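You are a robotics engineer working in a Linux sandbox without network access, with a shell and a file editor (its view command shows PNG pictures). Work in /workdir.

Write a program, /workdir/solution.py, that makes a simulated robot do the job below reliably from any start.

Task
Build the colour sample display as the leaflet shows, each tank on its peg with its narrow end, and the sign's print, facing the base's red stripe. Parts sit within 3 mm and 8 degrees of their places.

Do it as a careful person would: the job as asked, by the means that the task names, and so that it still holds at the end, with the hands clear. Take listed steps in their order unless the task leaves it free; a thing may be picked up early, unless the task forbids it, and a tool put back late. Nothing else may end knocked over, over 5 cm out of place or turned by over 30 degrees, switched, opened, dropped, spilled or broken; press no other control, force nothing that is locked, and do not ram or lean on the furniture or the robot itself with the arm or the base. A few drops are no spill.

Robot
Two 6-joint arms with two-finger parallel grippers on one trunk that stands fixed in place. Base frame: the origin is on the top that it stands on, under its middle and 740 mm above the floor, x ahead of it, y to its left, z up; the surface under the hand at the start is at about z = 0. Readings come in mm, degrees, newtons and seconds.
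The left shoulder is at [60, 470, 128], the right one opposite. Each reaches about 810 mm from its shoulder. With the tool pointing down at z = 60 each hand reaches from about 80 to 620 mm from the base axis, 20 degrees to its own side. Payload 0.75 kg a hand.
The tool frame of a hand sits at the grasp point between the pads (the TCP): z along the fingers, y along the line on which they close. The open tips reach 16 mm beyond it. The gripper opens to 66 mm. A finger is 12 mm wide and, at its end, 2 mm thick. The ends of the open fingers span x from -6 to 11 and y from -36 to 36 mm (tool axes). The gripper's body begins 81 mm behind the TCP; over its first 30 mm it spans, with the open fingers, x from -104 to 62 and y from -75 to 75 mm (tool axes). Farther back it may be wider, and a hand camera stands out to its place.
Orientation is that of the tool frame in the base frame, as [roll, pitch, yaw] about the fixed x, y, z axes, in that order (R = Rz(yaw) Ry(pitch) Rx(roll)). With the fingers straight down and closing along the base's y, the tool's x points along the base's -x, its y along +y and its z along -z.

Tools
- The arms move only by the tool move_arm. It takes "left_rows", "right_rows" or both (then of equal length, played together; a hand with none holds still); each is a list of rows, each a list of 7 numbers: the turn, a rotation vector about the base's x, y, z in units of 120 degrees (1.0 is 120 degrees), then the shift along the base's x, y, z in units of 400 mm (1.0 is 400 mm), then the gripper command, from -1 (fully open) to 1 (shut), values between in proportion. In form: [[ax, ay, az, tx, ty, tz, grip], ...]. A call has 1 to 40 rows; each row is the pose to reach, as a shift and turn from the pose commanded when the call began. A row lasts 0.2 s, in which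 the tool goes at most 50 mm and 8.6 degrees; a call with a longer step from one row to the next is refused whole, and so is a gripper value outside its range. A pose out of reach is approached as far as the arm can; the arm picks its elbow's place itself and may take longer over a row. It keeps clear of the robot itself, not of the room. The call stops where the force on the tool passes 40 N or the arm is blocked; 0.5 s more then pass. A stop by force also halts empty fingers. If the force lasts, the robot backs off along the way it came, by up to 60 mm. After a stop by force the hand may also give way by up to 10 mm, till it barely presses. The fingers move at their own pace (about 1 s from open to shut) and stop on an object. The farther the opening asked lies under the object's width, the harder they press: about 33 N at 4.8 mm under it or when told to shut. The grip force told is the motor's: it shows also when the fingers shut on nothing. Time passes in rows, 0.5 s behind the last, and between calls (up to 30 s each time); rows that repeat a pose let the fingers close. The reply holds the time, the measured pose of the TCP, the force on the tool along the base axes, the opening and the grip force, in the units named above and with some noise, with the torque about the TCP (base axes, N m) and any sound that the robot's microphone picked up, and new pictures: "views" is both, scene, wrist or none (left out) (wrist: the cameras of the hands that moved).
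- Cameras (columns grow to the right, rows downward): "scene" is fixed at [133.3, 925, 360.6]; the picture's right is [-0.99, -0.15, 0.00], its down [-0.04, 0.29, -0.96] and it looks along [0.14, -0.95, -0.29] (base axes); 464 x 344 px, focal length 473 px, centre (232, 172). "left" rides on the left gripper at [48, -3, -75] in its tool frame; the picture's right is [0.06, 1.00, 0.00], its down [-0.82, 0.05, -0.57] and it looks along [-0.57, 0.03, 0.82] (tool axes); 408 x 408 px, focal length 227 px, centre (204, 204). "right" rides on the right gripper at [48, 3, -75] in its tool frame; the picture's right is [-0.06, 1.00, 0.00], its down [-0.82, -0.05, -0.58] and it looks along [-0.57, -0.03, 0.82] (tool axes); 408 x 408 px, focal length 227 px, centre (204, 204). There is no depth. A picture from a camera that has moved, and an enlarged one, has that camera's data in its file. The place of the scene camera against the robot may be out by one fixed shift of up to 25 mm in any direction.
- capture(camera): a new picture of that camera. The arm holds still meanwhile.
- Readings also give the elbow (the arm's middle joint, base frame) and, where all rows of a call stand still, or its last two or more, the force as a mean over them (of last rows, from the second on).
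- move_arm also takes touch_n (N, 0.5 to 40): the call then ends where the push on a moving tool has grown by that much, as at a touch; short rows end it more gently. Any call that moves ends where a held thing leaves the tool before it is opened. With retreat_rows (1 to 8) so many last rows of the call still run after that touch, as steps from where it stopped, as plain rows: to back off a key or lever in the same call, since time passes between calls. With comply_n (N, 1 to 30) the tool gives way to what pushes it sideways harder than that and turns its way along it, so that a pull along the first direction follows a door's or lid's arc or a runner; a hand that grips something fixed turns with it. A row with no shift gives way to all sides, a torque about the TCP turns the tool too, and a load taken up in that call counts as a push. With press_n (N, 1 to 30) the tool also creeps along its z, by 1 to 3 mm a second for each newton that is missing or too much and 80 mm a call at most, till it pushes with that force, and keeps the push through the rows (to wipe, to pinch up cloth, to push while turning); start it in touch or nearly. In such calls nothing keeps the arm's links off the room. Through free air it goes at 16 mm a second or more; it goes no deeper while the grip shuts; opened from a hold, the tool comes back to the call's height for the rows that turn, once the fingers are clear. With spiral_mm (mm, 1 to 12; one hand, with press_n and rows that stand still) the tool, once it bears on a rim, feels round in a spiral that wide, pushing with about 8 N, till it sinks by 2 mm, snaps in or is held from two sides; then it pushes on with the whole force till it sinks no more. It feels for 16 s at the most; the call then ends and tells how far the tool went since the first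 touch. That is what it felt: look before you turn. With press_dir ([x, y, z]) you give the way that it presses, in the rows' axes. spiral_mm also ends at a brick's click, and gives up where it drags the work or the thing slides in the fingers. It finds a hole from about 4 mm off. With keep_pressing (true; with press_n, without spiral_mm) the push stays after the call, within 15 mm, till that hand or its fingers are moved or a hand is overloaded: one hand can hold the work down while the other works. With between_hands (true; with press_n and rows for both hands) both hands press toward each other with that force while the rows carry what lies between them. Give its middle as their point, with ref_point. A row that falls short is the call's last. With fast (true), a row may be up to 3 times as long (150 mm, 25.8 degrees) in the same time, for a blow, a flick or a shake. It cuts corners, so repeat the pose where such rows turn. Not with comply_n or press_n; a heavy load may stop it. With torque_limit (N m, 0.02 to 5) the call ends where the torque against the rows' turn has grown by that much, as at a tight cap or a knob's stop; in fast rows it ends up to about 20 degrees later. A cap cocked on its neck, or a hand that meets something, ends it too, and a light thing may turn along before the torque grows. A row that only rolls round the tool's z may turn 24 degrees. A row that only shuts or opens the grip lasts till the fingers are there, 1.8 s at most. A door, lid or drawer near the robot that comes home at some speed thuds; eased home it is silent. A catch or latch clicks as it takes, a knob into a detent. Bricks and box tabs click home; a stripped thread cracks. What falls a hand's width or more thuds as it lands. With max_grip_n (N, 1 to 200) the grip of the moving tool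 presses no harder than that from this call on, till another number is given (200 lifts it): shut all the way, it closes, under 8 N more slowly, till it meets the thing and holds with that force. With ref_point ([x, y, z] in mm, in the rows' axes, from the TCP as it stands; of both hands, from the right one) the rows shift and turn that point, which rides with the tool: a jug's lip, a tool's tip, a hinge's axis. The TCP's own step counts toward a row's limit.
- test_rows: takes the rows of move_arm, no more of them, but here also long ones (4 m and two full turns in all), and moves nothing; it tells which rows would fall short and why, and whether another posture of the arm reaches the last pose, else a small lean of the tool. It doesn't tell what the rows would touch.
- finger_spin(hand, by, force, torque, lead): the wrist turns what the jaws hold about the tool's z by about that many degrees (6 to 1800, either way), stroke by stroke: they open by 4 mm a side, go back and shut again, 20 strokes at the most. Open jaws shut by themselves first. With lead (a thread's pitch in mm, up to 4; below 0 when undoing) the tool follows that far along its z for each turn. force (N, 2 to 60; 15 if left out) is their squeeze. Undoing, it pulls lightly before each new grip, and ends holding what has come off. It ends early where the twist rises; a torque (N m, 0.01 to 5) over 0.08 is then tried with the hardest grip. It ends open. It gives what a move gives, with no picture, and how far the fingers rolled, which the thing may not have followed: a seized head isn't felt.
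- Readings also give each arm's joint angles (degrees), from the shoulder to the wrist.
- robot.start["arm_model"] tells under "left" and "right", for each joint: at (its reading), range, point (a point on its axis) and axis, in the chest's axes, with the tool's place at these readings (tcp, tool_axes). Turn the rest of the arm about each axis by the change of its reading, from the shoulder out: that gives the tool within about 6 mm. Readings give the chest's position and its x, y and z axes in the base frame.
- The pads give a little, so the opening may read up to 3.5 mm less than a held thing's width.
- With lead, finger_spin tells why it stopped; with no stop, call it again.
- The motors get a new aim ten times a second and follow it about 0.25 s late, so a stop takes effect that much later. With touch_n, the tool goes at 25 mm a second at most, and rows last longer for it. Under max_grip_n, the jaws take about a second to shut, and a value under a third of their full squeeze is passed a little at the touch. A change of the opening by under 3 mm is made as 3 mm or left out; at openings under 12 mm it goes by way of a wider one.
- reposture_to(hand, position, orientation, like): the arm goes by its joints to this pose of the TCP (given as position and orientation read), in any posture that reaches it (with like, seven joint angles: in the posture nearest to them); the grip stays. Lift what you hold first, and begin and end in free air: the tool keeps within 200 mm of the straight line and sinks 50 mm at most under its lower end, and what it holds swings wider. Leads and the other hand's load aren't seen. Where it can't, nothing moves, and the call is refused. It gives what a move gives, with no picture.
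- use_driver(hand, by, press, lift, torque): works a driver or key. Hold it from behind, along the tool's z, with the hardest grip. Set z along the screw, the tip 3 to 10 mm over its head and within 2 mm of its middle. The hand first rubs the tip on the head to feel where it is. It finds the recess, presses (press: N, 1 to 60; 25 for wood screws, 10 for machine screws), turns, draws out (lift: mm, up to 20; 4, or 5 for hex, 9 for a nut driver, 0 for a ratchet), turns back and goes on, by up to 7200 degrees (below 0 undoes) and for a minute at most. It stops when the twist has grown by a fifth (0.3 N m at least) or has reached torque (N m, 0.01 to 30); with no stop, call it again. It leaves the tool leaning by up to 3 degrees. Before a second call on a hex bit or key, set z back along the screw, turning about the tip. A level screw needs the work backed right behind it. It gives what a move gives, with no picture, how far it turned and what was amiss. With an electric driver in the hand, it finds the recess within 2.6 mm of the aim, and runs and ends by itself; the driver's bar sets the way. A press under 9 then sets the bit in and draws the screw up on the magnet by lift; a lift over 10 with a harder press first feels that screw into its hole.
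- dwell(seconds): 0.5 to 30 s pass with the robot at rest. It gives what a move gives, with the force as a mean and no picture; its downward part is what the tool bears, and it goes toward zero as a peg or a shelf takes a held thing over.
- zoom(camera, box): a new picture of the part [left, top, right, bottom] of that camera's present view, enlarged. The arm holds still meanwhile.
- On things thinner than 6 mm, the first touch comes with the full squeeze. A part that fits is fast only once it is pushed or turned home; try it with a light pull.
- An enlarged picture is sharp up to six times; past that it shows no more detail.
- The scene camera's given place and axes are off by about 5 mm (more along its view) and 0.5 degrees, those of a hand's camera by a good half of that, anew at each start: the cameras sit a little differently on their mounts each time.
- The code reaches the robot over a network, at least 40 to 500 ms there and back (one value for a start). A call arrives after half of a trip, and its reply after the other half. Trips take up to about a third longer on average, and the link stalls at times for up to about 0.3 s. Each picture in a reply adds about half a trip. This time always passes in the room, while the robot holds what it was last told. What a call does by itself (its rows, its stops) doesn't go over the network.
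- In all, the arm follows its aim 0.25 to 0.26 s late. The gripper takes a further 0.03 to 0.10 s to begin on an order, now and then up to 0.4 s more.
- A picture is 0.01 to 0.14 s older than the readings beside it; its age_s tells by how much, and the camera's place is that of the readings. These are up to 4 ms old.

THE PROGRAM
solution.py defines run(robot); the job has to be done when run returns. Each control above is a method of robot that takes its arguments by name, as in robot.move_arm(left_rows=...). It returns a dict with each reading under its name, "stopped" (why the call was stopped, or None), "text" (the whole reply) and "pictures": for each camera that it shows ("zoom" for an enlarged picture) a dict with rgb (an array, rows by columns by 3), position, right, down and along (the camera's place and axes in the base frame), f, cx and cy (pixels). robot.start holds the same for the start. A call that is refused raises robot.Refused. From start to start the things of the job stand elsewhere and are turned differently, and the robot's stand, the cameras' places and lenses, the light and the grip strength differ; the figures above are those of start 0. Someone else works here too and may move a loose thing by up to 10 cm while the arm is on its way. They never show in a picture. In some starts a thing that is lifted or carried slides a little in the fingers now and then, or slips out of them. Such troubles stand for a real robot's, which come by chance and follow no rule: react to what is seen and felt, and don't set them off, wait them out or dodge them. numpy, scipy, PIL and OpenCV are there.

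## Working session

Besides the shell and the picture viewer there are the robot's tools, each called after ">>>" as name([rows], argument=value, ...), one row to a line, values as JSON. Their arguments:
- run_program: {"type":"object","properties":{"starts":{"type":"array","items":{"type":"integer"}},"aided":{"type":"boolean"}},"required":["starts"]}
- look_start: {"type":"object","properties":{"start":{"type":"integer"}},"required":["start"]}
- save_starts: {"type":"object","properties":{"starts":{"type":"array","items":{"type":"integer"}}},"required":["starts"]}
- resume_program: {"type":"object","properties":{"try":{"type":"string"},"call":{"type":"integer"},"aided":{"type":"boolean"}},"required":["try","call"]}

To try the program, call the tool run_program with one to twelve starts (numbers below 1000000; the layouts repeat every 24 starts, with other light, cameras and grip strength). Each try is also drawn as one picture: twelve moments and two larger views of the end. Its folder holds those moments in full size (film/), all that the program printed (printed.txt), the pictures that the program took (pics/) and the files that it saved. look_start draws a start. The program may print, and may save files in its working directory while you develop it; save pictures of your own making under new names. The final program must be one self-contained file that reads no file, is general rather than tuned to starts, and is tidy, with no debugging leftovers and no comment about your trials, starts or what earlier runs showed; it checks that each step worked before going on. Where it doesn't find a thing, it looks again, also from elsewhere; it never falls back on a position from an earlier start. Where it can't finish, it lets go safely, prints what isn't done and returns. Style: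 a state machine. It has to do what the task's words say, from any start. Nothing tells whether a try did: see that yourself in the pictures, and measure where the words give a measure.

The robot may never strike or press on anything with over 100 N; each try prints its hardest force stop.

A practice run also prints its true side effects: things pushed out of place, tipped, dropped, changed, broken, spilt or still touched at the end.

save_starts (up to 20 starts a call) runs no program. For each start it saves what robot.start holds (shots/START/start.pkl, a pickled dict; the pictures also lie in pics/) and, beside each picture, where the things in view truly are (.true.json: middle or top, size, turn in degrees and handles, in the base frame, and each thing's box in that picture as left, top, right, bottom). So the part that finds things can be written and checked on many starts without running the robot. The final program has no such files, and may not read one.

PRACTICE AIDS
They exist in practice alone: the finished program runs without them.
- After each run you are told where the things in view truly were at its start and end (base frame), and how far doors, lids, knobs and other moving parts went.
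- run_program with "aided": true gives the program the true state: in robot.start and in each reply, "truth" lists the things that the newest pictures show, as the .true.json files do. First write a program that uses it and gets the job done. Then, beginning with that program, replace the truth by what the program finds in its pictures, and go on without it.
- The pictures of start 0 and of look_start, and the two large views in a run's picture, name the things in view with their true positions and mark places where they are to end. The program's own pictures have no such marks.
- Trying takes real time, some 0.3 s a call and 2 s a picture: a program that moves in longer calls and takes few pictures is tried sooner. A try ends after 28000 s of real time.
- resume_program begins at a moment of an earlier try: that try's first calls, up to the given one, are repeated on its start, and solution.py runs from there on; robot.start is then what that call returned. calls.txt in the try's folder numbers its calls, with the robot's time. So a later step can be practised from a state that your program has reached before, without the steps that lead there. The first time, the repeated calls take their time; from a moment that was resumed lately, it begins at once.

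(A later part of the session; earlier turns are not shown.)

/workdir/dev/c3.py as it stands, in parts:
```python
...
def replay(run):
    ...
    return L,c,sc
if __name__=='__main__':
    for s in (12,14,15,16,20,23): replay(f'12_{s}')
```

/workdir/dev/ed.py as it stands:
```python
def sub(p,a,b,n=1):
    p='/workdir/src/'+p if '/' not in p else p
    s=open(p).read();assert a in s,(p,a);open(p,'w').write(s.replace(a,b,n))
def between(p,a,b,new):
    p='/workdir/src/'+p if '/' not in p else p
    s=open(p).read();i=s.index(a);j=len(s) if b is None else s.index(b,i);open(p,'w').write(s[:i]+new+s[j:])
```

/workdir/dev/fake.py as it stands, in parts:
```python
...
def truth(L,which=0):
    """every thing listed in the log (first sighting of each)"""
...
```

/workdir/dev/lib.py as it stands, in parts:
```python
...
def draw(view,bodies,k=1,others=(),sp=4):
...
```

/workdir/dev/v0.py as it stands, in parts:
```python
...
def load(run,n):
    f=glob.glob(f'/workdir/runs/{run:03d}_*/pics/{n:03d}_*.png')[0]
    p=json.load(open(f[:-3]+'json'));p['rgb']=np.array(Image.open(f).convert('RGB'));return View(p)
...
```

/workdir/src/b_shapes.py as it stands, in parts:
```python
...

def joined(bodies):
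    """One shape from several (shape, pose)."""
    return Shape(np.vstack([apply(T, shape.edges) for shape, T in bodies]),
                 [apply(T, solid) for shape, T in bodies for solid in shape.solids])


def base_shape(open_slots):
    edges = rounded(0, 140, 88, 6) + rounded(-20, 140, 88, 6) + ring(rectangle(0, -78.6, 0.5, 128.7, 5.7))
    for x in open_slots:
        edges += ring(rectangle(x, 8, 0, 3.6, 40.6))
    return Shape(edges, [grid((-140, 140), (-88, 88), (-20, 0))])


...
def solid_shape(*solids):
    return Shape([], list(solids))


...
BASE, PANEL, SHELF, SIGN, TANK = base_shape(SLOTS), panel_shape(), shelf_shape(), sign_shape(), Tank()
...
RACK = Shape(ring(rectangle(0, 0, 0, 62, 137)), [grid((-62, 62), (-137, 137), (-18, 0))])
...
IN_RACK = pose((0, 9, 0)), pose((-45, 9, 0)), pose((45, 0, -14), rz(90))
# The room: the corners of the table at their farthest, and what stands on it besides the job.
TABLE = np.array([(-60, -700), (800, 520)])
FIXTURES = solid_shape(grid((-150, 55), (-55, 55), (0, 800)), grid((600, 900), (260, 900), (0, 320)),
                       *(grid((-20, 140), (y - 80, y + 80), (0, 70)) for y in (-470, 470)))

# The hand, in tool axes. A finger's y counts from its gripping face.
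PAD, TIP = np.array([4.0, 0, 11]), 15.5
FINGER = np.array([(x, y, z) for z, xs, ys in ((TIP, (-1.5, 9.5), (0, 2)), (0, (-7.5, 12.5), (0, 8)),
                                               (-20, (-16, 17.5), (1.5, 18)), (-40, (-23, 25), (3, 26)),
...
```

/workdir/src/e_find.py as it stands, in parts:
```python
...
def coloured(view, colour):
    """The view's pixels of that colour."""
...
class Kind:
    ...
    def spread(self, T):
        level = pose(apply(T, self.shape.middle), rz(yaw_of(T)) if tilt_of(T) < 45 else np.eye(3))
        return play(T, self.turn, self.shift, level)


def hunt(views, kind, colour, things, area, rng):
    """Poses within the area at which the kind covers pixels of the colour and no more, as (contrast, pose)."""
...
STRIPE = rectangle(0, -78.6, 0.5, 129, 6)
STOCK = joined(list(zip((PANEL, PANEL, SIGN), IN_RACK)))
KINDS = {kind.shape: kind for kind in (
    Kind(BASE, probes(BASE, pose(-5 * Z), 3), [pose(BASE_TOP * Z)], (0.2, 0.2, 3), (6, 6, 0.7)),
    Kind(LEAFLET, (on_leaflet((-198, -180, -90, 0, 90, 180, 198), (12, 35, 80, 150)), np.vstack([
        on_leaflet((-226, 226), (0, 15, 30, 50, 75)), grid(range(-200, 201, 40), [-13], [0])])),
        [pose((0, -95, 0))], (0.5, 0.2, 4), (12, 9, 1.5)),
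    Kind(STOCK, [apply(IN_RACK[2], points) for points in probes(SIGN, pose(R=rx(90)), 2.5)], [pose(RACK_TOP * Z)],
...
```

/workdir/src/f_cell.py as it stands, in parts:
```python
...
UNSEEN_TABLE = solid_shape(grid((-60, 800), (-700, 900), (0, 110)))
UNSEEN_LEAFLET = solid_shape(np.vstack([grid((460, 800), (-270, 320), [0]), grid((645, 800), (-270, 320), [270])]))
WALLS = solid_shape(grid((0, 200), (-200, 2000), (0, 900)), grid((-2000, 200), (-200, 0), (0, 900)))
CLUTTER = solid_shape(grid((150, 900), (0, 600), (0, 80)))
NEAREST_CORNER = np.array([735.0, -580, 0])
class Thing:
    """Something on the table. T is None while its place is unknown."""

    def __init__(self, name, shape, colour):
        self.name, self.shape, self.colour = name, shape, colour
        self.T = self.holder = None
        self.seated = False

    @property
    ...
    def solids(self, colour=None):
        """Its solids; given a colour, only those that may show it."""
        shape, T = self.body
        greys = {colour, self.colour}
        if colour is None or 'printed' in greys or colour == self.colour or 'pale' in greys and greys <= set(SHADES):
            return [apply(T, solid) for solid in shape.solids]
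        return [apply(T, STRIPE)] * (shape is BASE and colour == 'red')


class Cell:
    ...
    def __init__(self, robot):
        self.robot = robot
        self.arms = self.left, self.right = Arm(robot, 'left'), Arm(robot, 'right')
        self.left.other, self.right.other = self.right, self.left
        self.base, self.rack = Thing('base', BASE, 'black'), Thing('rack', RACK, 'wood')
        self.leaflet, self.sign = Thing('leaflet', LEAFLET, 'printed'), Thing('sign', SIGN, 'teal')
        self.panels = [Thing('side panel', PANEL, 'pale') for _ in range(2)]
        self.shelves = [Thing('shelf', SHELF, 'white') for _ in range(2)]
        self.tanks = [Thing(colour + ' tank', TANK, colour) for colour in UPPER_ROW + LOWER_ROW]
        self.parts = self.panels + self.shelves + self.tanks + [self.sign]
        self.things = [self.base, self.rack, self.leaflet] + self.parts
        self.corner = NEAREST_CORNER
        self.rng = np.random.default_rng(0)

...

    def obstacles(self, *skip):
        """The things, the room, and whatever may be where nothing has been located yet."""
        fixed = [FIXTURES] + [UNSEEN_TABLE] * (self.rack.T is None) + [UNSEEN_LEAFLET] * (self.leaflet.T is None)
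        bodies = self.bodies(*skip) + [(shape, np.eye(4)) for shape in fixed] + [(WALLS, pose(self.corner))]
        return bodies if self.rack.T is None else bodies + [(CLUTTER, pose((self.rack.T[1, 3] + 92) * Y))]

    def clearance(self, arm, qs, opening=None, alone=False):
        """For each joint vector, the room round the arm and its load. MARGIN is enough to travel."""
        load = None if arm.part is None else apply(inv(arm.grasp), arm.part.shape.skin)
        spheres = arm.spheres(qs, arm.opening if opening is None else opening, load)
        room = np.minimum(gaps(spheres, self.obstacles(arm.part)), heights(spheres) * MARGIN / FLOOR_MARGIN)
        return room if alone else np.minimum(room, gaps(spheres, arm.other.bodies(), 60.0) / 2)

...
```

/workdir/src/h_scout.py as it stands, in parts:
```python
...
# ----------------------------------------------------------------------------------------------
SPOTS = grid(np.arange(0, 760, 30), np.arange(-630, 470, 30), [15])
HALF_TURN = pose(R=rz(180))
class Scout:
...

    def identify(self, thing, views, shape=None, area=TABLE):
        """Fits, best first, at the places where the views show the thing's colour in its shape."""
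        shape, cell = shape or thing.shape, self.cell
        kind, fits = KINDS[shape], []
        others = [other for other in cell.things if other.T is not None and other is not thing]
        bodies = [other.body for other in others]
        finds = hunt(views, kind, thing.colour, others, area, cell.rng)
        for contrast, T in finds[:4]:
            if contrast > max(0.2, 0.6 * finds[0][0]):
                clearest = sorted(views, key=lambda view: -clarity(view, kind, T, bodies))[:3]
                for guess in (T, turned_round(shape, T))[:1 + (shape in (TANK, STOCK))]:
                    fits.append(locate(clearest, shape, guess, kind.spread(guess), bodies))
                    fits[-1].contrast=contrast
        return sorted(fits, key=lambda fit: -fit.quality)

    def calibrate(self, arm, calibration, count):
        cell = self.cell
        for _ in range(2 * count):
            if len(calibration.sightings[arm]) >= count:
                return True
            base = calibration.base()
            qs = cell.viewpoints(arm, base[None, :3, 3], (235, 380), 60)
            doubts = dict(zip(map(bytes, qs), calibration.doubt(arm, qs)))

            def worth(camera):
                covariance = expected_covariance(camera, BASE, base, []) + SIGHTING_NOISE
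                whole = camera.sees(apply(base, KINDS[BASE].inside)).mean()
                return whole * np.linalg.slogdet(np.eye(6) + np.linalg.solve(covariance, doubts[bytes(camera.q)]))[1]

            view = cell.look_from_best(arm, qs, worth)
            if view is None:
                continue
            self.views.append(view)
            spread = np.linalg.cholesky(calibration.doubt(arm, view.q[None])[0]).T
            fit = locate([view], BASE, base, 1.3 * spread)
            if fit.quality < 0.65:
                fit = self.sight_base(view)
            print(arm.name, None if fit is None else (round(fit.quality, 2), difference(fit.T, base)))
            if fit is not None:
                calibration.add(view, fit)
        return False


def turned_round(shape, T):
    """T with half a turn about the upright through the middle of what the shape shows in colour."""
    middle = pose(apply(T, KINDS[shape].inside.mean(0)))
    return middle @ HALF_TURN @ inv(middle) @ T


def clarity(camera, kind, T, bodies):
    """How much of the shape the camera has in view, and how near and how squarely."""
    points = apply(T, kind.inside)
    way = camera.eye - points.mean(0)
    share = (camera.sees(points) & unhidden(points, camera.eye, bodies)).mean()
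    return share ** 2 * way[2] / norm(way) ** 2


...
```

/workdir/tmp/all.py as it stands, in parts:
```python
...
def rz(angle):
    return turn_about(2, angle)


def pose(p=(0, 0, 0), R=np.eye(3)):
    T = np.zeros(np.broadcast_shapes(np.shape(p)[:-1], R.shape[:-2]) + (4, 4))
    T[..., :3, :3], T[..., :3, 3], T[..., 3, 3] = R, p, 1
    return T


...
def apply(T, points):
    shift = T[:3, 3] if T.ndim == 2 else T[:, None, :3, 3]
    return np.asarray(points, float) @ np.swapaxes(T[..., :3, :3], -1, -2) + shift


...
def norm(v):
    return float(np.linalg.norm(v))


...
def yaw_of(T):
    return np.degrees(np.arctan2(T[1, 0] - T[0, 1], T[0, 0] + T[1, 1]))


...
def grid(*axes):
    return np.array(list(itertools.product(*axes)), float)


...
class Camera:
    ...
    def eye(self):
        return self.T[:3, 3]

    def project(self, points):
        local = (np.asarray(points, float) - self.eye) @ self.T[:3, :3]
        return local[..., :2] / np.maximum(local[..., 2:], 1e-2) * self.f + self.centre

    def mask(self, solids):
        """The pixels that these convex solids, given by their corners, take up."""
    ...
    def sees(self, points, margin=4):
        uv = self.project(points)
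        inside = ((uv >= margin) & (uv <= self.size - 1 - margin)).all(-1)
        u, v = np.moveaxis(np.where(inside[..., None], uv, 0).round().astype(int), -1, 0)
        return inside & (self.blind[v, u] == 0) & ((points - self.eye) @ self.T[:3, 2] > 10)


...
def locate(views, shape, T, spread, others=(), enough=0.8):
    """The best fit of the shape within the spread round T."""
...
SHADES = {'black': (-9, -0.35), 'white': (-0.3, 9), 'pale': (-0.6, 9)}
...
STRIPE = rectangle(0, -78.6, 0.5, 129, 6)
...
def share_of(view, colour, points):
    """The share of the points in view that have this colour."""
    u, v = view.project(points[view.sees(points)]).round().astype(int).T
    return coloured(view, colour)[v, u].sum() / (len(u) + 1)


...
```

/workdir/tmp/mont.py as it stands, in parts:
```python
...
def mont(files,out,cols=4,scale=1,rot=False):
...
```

View /workdir/tmp/m.png

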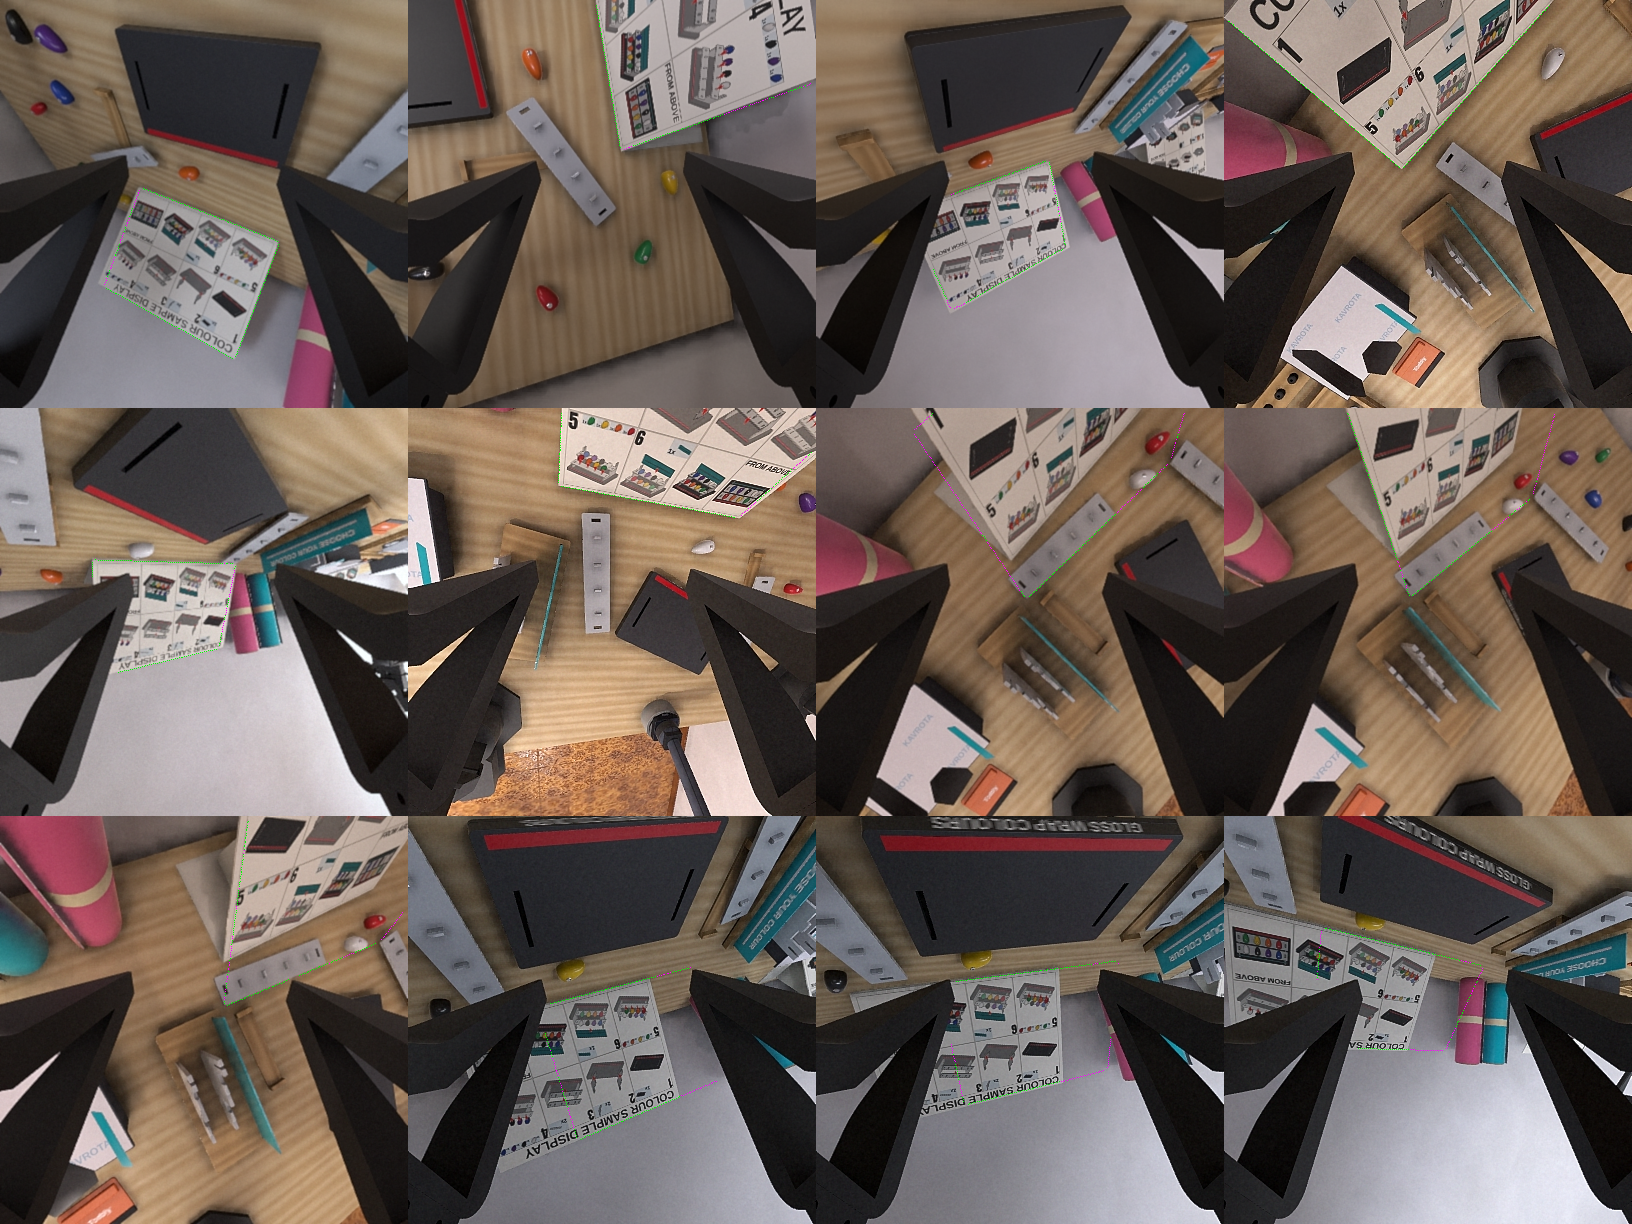

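```bash
cd /workdir && cat > dev/e1.py <<'E'
from ed import *
between('b_shapes.py','TABLE = np.array','# The hand, in tool axes','''TABLE = np.array([(-60, -700), (800, 520)])
OCTAGON = np.array([(np.cos(angle), np.sin(angle), 0) for angle in (np.arange(8) + 0.5) * np.pi / 4])
FIXTURES = solid_shape(grid((-150, 55), (-55, 55), (0, 800)), grid((600, 900), (260, 900), (0, 320)),
                       *(np.vstack([radius * OCTAGON + (60, y, z) for z in (0, top)])
                         for y in (-470, 470) for radius, top in ((102, 22), (66, 100))))

''')
between('b_shapes.py','def joined(bodies):','def base_shape','''class Group(Shape):
    """Several bodies, given as (shape, pose), taken as one."""

    def __init__(self, members):
        self.members = members
        super().__init__([], [apply(T, solid) for shape, T in members for solid in shape.solids])

    def edge_points(self, view, T, spacing):
        pieces = [(P, *shape.edge_points(view, T @ P, spacing)) for shape, P in self.members]
        return (np.vstack([apply(P, points) for P, points, _ in pieces]),
                np.vstack([tangents @ P[:3, :3].T for P, _, tangents in pieces]))


''')
sub('e_find.py','STOCK = joined(','STOCK = Group(')
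sub('f_cell.py','''    def __init__(self, name, shape, colour):
        self.name, self.shape, self.colour = name, shape, colour
        self.T = self.holder = None
        self.seated = False
''','''    def __init__(self, name, shape, colour, T=None):
        self.name, self.shape, self.colour, self.T = name, shape, colour, T
        self.holder = self.seat = None
''')
sub('f_cell.py','''        self.corner = NEAREST_CORNER
''','''        self.walls = Thing('walls', WALLS, 'printed', pose(NEAREST_CORNER))
        self.room = [Thing('fixtures', FIXTURES, 'printed', np.eye(4)), self.walls]
''')
between('f_cell.py','    def obstacles(self','    def clearance','''    def known(self, *skip):
        """The room and the things that have been located."""
        things = self.room + [thing for thing in self.things if thing.T is not None and thing not in skip]
        if self.rack.T is not None:
            things.append(Thing('clutter', CLUTTER, 'printed', pose((self.rack.T[1, 3] + 92) * Y)))
        return things

    def obstacles(self, *skip):
        """All that is known, and whatever may be where nothing has been located yet."""
        unseen = [UNSEEN_TABLE] * (self.rack.T is None) + [UNSEEN_LEAFLET] * (self.leaflet.T is None)
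        return [thing.body for thing in self.known(*skip)] + [(shape, np.eye(4)) for shape in unseen]

''')
between('h_scout.py','    def identify(self','    def calibrate','''    def identify(self, thing, views, shape=None, area=TABLE):
        """The best fit at the places where the views show the thing's colour in its shape; None if there is none."""
        shape, cell = shape or thing.shape, self.cell
        kind, bodies, fits = KINDS[shape], cell.bodies(thing), []
        finds = hunt(views, kind, thing.colour, cell.known(thing), area, cell.rng)
        for contrast, T in finds[:4]:
            if contrast > max(0.15, 0.6 * finds[0][0]) and not any(fit.quality > 0.75 for _, fit in fits):
                clearest = sorted(views, key=lambda view: -clarity(view, kind, T, bodies))[:3]
                for guess in (T, turned_round(shape, T))[:1 + (shape in (TANK, STOCK))]:
                    fit = locate(clearest, shape, guess, kind.spread(guess), bodies, 0.75)
                    fits.append((contrast + fit.quality, fit))
                    fit.contrast=contrast
        self.fits=sorted(fits,key=lambda pair: -pair[0])
        merit, best = max(fits, key=lambda pair: pair[0], default=(0, None))
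        return best if merit > 0.7 else None

    def measure_walls(self):
        """Puts the walls where the table's wood ends."""
        def end(ends, lines):
            for reach, points in zip(ends, lines):
                seen = [(coloured(view, 'wood'), view.project(points[view.sees(points)]).round().astype(int))
                        for view in self.views]
                wood = np.concatenate([mask[uv[:, 1], uv[:, 0]] for mask, uv in seen])
                if wood.sum() < 0.5 * len(wood) + 2:
                    break
            return reach

        xs, ys = np.arange(740, 801, 10), np.arange(-585, -700, -10)
        self.cell.walls.T = pose((end(xs, [grid([x], range(-560, -380, 15), [0]) for x in xs]) - 5,
                                  end(ys, [grid(range(200, 700, 30), [y], [0]) for y in ys]) + 5, 0))

''')
sub('h_scout.py','np.arange(0, 760, 30), np.arange(-630, 470, 30)','np.arange(0, 800, 30), np.arange(-690, 470, 30)')
E
cd dev && python3 e1.py && cd .. && cat > dev/d1.py <<'E'
from c3 import *
def nearest(tr,name,T,shape):
    P=apply(T,shape.middle);ts=[t for t in tr if name in t['name']]
    if not ts: return '?'
    t=min(ts,key=lambda t:norm(P-t['centre']));return f"{norm((P-t['centre'])[:2]):.0f}/{P[2]-t['centre'][2]:.0f}/{(yaw_of(T)-t['yaw']+180)%360-180:.0f}"
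for s in map(int,sys.argv[1:]):
    L,c,sc=replay(f'12_{s}');V=[v for a in c.arms for v in [v for v in sc.views if v.arm is a][:6]];tr=truth(L);out=[]
    sc.measure_walls()
    def go(th,name,**k):
        t=time.time();F=sc.identify(th,V,**k);sh=k.get('shape',th.shape)
        out.append(f'{name[:4]} '+' '.join(f"{f.contrast:.2f},{f.quality:.2f}:"+(nearest(tr,name,f.T@IN_RACK[2],SIGN) if sh is STOCK else nearest(tr,name,f.T,sh)) for _,f in sc.fits[:2])+f' {time.time()-t:.0f}s');return F.T if F else None
    c.leaflet.T=go(c.leaflet,'leaflet',area=np.array([(400,-300),(800,300)]));print(s,c.walls.T[:2,3])
    T=go(c.sign,'sign',shape=STOCK);c.rack.T=T
    for th,P in zip(c.panels+[c.sign],IN_RACK): th.T=T@P
    for th in c.shelves: th.T=go(th,'pegged')
    for th in c.tanks: th.T=go(th,th.colour+' sample')
    print(' | '.join(o for o in out))
E
(python3 dev/d1.py 12 14 15 > tmp/o1 2>&1 & python3 dev/d1.py 16 20 23 > tmp/o2 2>&1; wait; cat tmp/o1 tmp/o2)
```

```text
12 [ 795. -650.]
leaf 0.89,0.63:? 0.68,0.54:? 5s | sign 0.25,0.71:8/1/0 0.25,0.69:7/-0/-1 15s | pegg 0.82,0.85:5/-1/0 1s | pegg 0.78,0.84:5/-2/179 1s | blue 0.64,0.77:5/-1/2 0.64,0.55:6/-0/169 1s | purp 0.64,0.84:4/-1/2 0.64,0.63:5/-0/166 1s | blac 0.63,0.57:729/-0/-9 0.60,0.52:725/-1/166 5s | whit 0.68,0.61:159/-0/151 0.63,0.62:159/-0/151 7s | red  0.79,0.69:5/-1/-1 0.74,0.70:5/-0/-1 7s | oran 0.61,0.66:5/-0/4 0.57,0.67:6/0/0 6s | yell 0.62,0.67:6/-0/172 0.62,0.67:7/-0/-2 6s | gree 0.62,0.73:7/-0/-4 0.59,0.72:8/-0/-7 6s
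14 [ 785. -630.]
leaf 0.61,0.66:95/-0/0 0.71,0.44:159/-1/-89 5s | sign 0.31,0.77:3/4/0 0.31,0.43:6/1/-180 4s | pegg 0.76,0.89:1/1/-0 1s | pegg 0.84,0.92:3/1/1 1s | blue 0.67,0.79:3/-0/-5 0.67,0.62:3/0/166 1s | purp 0.75,0.80:2/-0/3 0.75,0.55:6/-0/172 1s | blac 0.54,0.79:2/-0/-1 0.54,0.65:8/-0/173 3s | whit 0.73,0.85:3/-0/1 0.73,0.69:13/-0/177 2s | red  0.64,0.76:2/-0/-2 0.64,0.57:3/-0/163 1s | oran 0.68,0.80:2/-0/5 0.68,0.68:5/-0/178 1s | yell 0.66,0.75:3/0/2 0.66,0.71:13/-0/-173 2s | gree 0.66,0.77:2/-0/-2 0.66,0.53:4/-0/-174 1s
15 [ 785. -630.]
leaf 0.90,0.79:? 0s | sign 0.17,0.82:6/-1/-0 0.17,0.43:4/-0/180 6s | pegg 0.83,0.84:3/-1/-179 1s | pegg 0.77,0.88:7/-0/0 0.79,0.74:47/2/-180 2s | blue 0.69,0.73:4/-0/-1 0.71,0.69:3/-0/-4 6s | purp 0.53,0.73:2/-0/-5 0.52,0.71:3/-0/-6 7s | blac 0.65,0.57:633/-0/-157 0.61,0.51:732/-1/46 7s | whit 0.63,0.78:3/-0/0 0.64,0.61:411/-0/-140 7s | red  0.70,0.70:2/-1/6 0.69,0.69:2/-1/6 7s | oran 0.53,0.72:3/-0/-2 0.54,0.70:4/0/-4 6s | yell 0.67,0.75:2/-0/-4 0.67,0.56:9/-0/173 2s | gree 0.64,0.69:1/-0/-2 0.62,0.69:2/-0/-6 7s
16 [ 795. -640.]
leaf 0.90,0.74:? 0.75,0.55:? 5s | sign 0.34,0.75:4/0/0 0.34,0.75:4/-0/0 11s | pegg 0.74,0.95:7/3/180 0.79,0.68:137/11/9 3s | pegg 0.77,0.90:5/-2/-180 0.79,0.73:131/-9/7 3s | blue 0.73,0.71:10/-0/4 0.66,0.72:10/-0/4 5s | purp 0.61,0.74:9/0/-6 0.55,0.72:9/0/8 6s | blac 0.70,0.41:259/-0/171 0.70,0.38:258/-0/-11 6s | whit 0.60,0.79:9/-0/1 0.60,0.55:17/-0/-177 5s | red  0.76,0.69:12/-1/-2 0.76,0.65:22/-0/-176 6s | oran 0.67,0.84:9/-0/4 0.67,0.60:8/-0/168 1s | yell 0.56,0.73:6/-0/3 0.58,0.70:7/0/4 7s | gree 0.70,0.70:8/-0/-3 0.67,0.71:8/-0/-4 7s
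20 [ 785. -640.]
leaf 0.88,0.70:? 0.64,0.59:? 5s | sign 0.29,0.76:5/-0/-0 0.29,0.45:4/-0/180 2s | pegg 0.84,0.85:7/3/-1 1s | pegg 0.82,0.91:3/1/-0 1s | blue 0.58,0.75:1/-0/-3 0.58,0.57:5/-0/-171 1s | purp 0.70,0.80:2/-0/2 0.70,0.54:5/0/172 1s | blac 0.70,0.36:689/-0/-174 0.69,0.36:678/-0/126 6s | whit 0.63,0.86:4/0/-1 0.63,0.68:4/-0/-171 2s | red  0.68,0.77:4/-0/5 0.68,0.55:8/-0/-173 1s | oran 0.54,0.70:2/-0/-2 0.53,0.71:2/-0/-2 6s | yell 0.63,0.76:2/-0/-4 0.63,0.60:14/-0/176 1s | gree 0.72,0.75:2/-0/3 0.72,0.60:7/-0/-173 1s
23 [ 735. -690.]
leaf 0.89,0.76:? 1s | sign 0.28,0.71:13/2/-1 0.25,0.72:13/-1/-1 15s | pegg 0.77,0.81:9/2/-0 1s | pegg 0.76,0.72:10/1/-1 0.69,0.72:10/1/179 7s | blue 0.75,0.59:11/-0/-5 0.71,0.60:11/-0/-6 6s | purp 0.64,0.72:16/-0/-1 0.61,0.70:15/-1/-2 6s | blac 0.68,0.56:69/-0/-109 0.70,0.47:66/-0/-54 6s | whit 0.59,0.83:13/-1/-1 0.59,0.57:18/-0/178 2s | red  0.55,0.67:11/-0/-4 0.49,0.67:12/-0/-7 6s | oran 0.61,0.70:10/-0/-2 0.57,0.69:10/-1/-3 6s | yell 0.63,0.77:12/-0/-2 0.63,0.71:11/-0/1 3s | gree 0.66,0.71:8/-0/-3 0.63,0.70:8/-0/-3 7s
```

```bash
cd /workdir && cat > dev/d2.py <<'E'
from c3 import *
def stock(s):
    L,c,sc=replay(f'12_{s}');V=[v for a in c.arms for v in [v for v in sc.views if v.arm is a][:6]];tr=truth(L);sc.measure_walls()
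    cf=f'tmp/stock{s}.pkl'
    if os.path.exists(cf):
        for th,T in zip(c.things,pickle.load(open(cf,'rb'))): th.T=T
    else:
        c.leaflet.T=sc.identify(c.leaflet,V,area=np.array([(400,-300),(800,300)])).T
        T=c.rack.T=sc.identify(c.sign,V,STOCK).T
        for th,P in zip(c.panels+[c.sign],IN_RACK): th.T=T@P
        for th in c.shelves: th.T=sc.identify(th,V).T
        pickle.dump([t.T for t in c.things],open(cf,'wb'))
    return L,c,sc,V,tr
if __name__=='__main__':
  ims=[]
  for s,col in ((12,'black'),(12,'white'),(15,'black'),(15,'white'),(16,'black'),(20,'black'),(23,'black')):
    L,c,sc,V,tr=stock(s);th=[t for t in c.tanks if t.colour==col][0]
    F=hunt(V,KINDS[TANK],col,c.known(th),TABLE,c.rng);t=[t for t in tr if col+' sample' in t['name']][0]
    print(s,col,t['centre'],[(round(float(a),2),T[:2,3].round().tolist()) for a,T in F])
    for T in (F[0][1],F[3][1],pose(np.array(t['centre'])*(1,1,0),rz(t['yaw']))):
        v=max(V,key=lambda v:clarity(v,KINDS[TANK],T,c.bodies())*(.1+share_of(v,col,apply(T,KINDS[TANK].inside))));u=v.project(T[:3,3]).astype(int).clip(50,357)
        im=draw(v,[(TANK,T)]);m=v.rgb//2+127*coloured(v,col)[...,None].astype(np.uint8)
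        ims+=[cv2.resize(x[u[1]-50:u[1]+50,u[0]-50:u[0]+50],None,fx=2,fy=2) for x in (im,m)]
  mont(ims,'tmp/m.png',6)
E
python3 dev/d2.py
```

```text
12 black [209.0, -386.0, 13.0] [(0.64, [427.0, 337.0]), (0.64, [380.0, 336.0]), (0.63, [407.0, 337.0]), (0.63, [331.0, 334.0]), (0.61, [350.0, 335.0]), (0.6, [318.0, 334.0])]
12 white [94.0, -112.0, 13.0] [(0.68, [240.0, -130.0]), (0.63, [249.0, -132.0]), (0.6, [758.0, -660.0]), (0.59, [241.0, -133.0]), (0.58, [235.0, -126.0]), (0.55, [107.0, -113.0])]
15 black [289.0, -400.0, 13.0] [(0.68, [219.0, 329.0]), (0.65, [211.0, 329.0]), (0.65, [495.0, 197.0]), (0.65, [498.0, 206.0]), (0.62, [209.0, 323.0]), (0.61, [211.0, 321.0])]
15 white [470.0, -58.0, 13.0] [(0.64, [199.0, -131.0]), (0.63, [270.0, -165.0]), (0.63, [466.0, -63.0]), (0.62, [263.0, 308.0]), (0.61, [285.0, -162.0]), (0.6, [192.0, -127.0])]
16 black [403.0, -361.0, 13.0] [(0.7, [152.0, -427.0]), (0.62, [156.0, -464.0]), (0.62, [155.0, -437.0]), (0.58, [432.0, 336.0]), (0.58, [331.0, 323.0]), (0.58, [534.0, 231.0])]
20 black [199.0, -404.0, 13.0] [(0.78, [510.0, 207.0]), (0.7, [505.0, 216.0]), (0.67, [515.0, 209.0]), (0.62, [526.0, 208.0]), (0.59, [192.0, -407.0]), (0.58, [519.0, 222.0])]
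23 black [486.0, -334.0, 13.0] [(0.7, [453.0, -266.0]), (0.68, [456.0, -271.0]), (0.66, [390.0, 201.0]), (0.66, [455.0, -266.0]), (0.65, [462.0, -262.0]), (0.63, [457.0, -270.0])]
```

View /workdir/tmp/m.png

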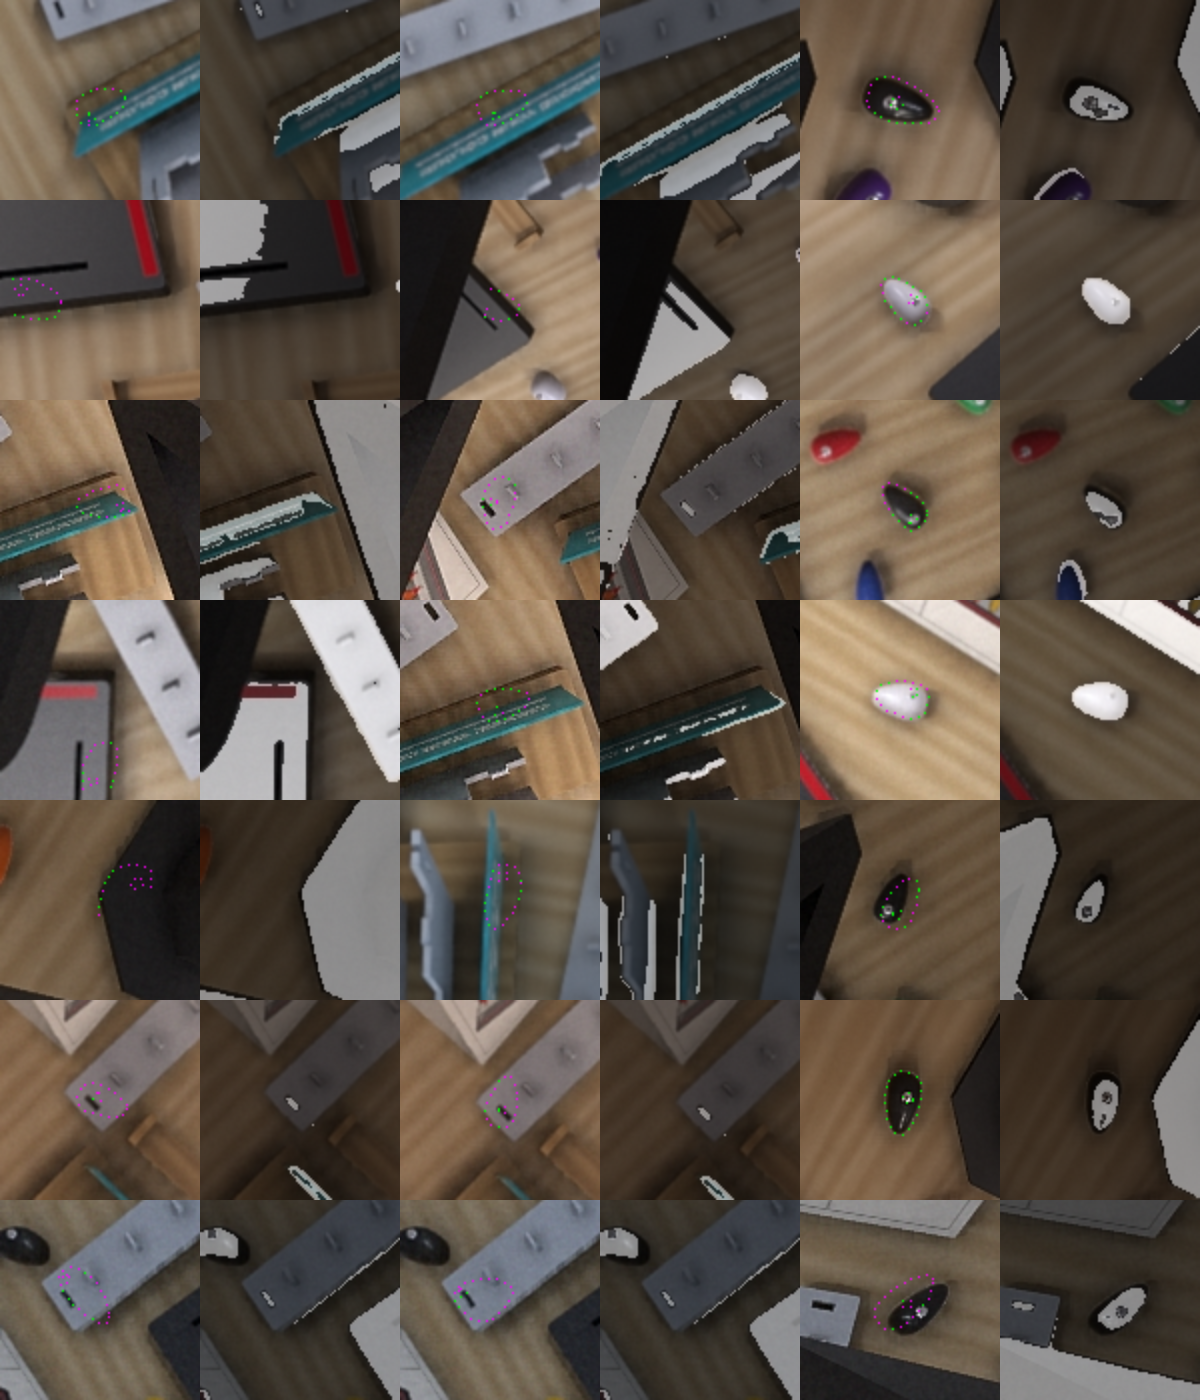

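```bash
cd /workdir && cat > dev/e1.py <<'E'
from ed import *
between('f_cell.py',"        greys = {colour","        return [apply(T, STRIPE)]","""        if colour in (None, 'printed', *SHADES) and shape is not RACK or self.colour in ('printed', colour):
            return [apply(T, solid) for solid in shape.solids]
""")
sub('b_shapes.py','((102, 22), (66, 100))','((112, 22), (66, 100))')
sub('h_scout.py','not any(fit.quality > 0.75 for _, fit in fits)','not any(fit.quality > 0.68 for _, fit in fits)')
sub('h_scout.py','bodies, 0.75)','bodies, 0.68)')
E
cd dev && python3 e1.py && cd .. && cat > dev/d3.py <<'E'
from d2 import *
from d1 import nearest
for s in (12,14,15,16,20,23):
    L,c,sc,V,tr=stock(s);out=[]
    for th in sorted(c.tanks,key=lambda t:t.colour in SHADES):
        t=time.time();F=sc.identify(th,V);th.T=F and F.T
        out.append(f'{th.colour[:3]} '+' '.join(f"{f.contrast:.2f},{f.quality:.2f}:"+nearest(tr,th.colour+' sample',f.T,TANK) for _,f in sc.fits[:1])+f' {time.time()-t:.0f}s')
    print(s,' | '.join(out))
E
sed -i 's/^for s in map(int,sys.argv\[1:\]):/for s in map(int,sys.argv[1:] if __name__=="__main__" else []):/' dev/d1.py; python3 dev/d3.py
```

```text
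12 blu 0.64,0.77:5/-1/1 3s | pur 0.64,0.84:4/-1/2 1s | red 0.79,0.69:5/-1/-1 2s | ora 0.61,0.64:5/-0/5 6s | yel 0.62,0.67:6/-0/171 6s | gre 0.62,0.73:7/-0/-3 2s | bla 0.58,0.41:539/-0/-5 7s | whi 0.54,0.67:3/-0/-3 8s
14 blu 0.67,0.79:3/-0/-5 1s | pur 0.75,0.80:2/-0/3 1s | red 0.64,0.76:2/-0/-2 2s | ora 0.68,0.80:2/-0/5 1s | yel 0.66,0.75:3/-0/0 1s | gre 0.66,0.76:2/-0/-2 1s | bla 0.54,0.79:2/-0/-2 2s | whi 0.73,0.85:3/-0/1 2s
15 blu 0.71,0.68:4/-0/-4 1s | pur 0.53,0.73:2/-0/-5 2s | red 0.70,0.70:2/-0/7 1s | ora 0.54,0.70:4/0/-4 1s | yel 0.67,0.73:2/-0/-3 1s | gre 0.64,0.69:2/-0/-4 2s | bla 0.49,0.67:4/-0/8 7s | whi 0.63,0.68:4/-0/2 2s
16 blu 0.73,0.69:10/-0/4 2s | pur 0.61,0.74:9/0/-7 2s | red 0.76,0.68:12/-1/-2 1s | ora 0.67,0.83:9/-0/4 1s | yel 0.58,0.69:7/0/4 2s | gre 0.70,0.69:8/-0/-4 2s | bla 0.53,0.73:8/-1/-2 1s | whi 0.61,0.78:9/-0/1 1s
20 blu 0.58,0.75:1/-0/-4 1s | pur 0.71,0.80:2/-0/2 1s | red 0.68,0.76:4/-0/6 1s | ora 0.54,0.69:3/0/-1 1s | yel 0.63,0.69:2/-0/-8 1s | gre 0.72,0.76:2/-0/4 1s | bla 0.63,0.77:2/-1/-1 3s | whi 0.63,0.85:4/0/-1 2s
23 blu 0.75,0.60:11/-0/-6 6s | pur 0.64,0.70:16/-0/-2 2s | red 0.55,0.68:11/-0/-5 6s | ora 0.61,0.70:10/-0/-2 1s | yel 0.63,0.71:10/-0/-3 2s | gre 0.66,0.69:8/-0/-3 1s | bla 0.55,0.63:13/-0/-2 7s | whi 0.59,0.83:13/-1/-1 2s
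```

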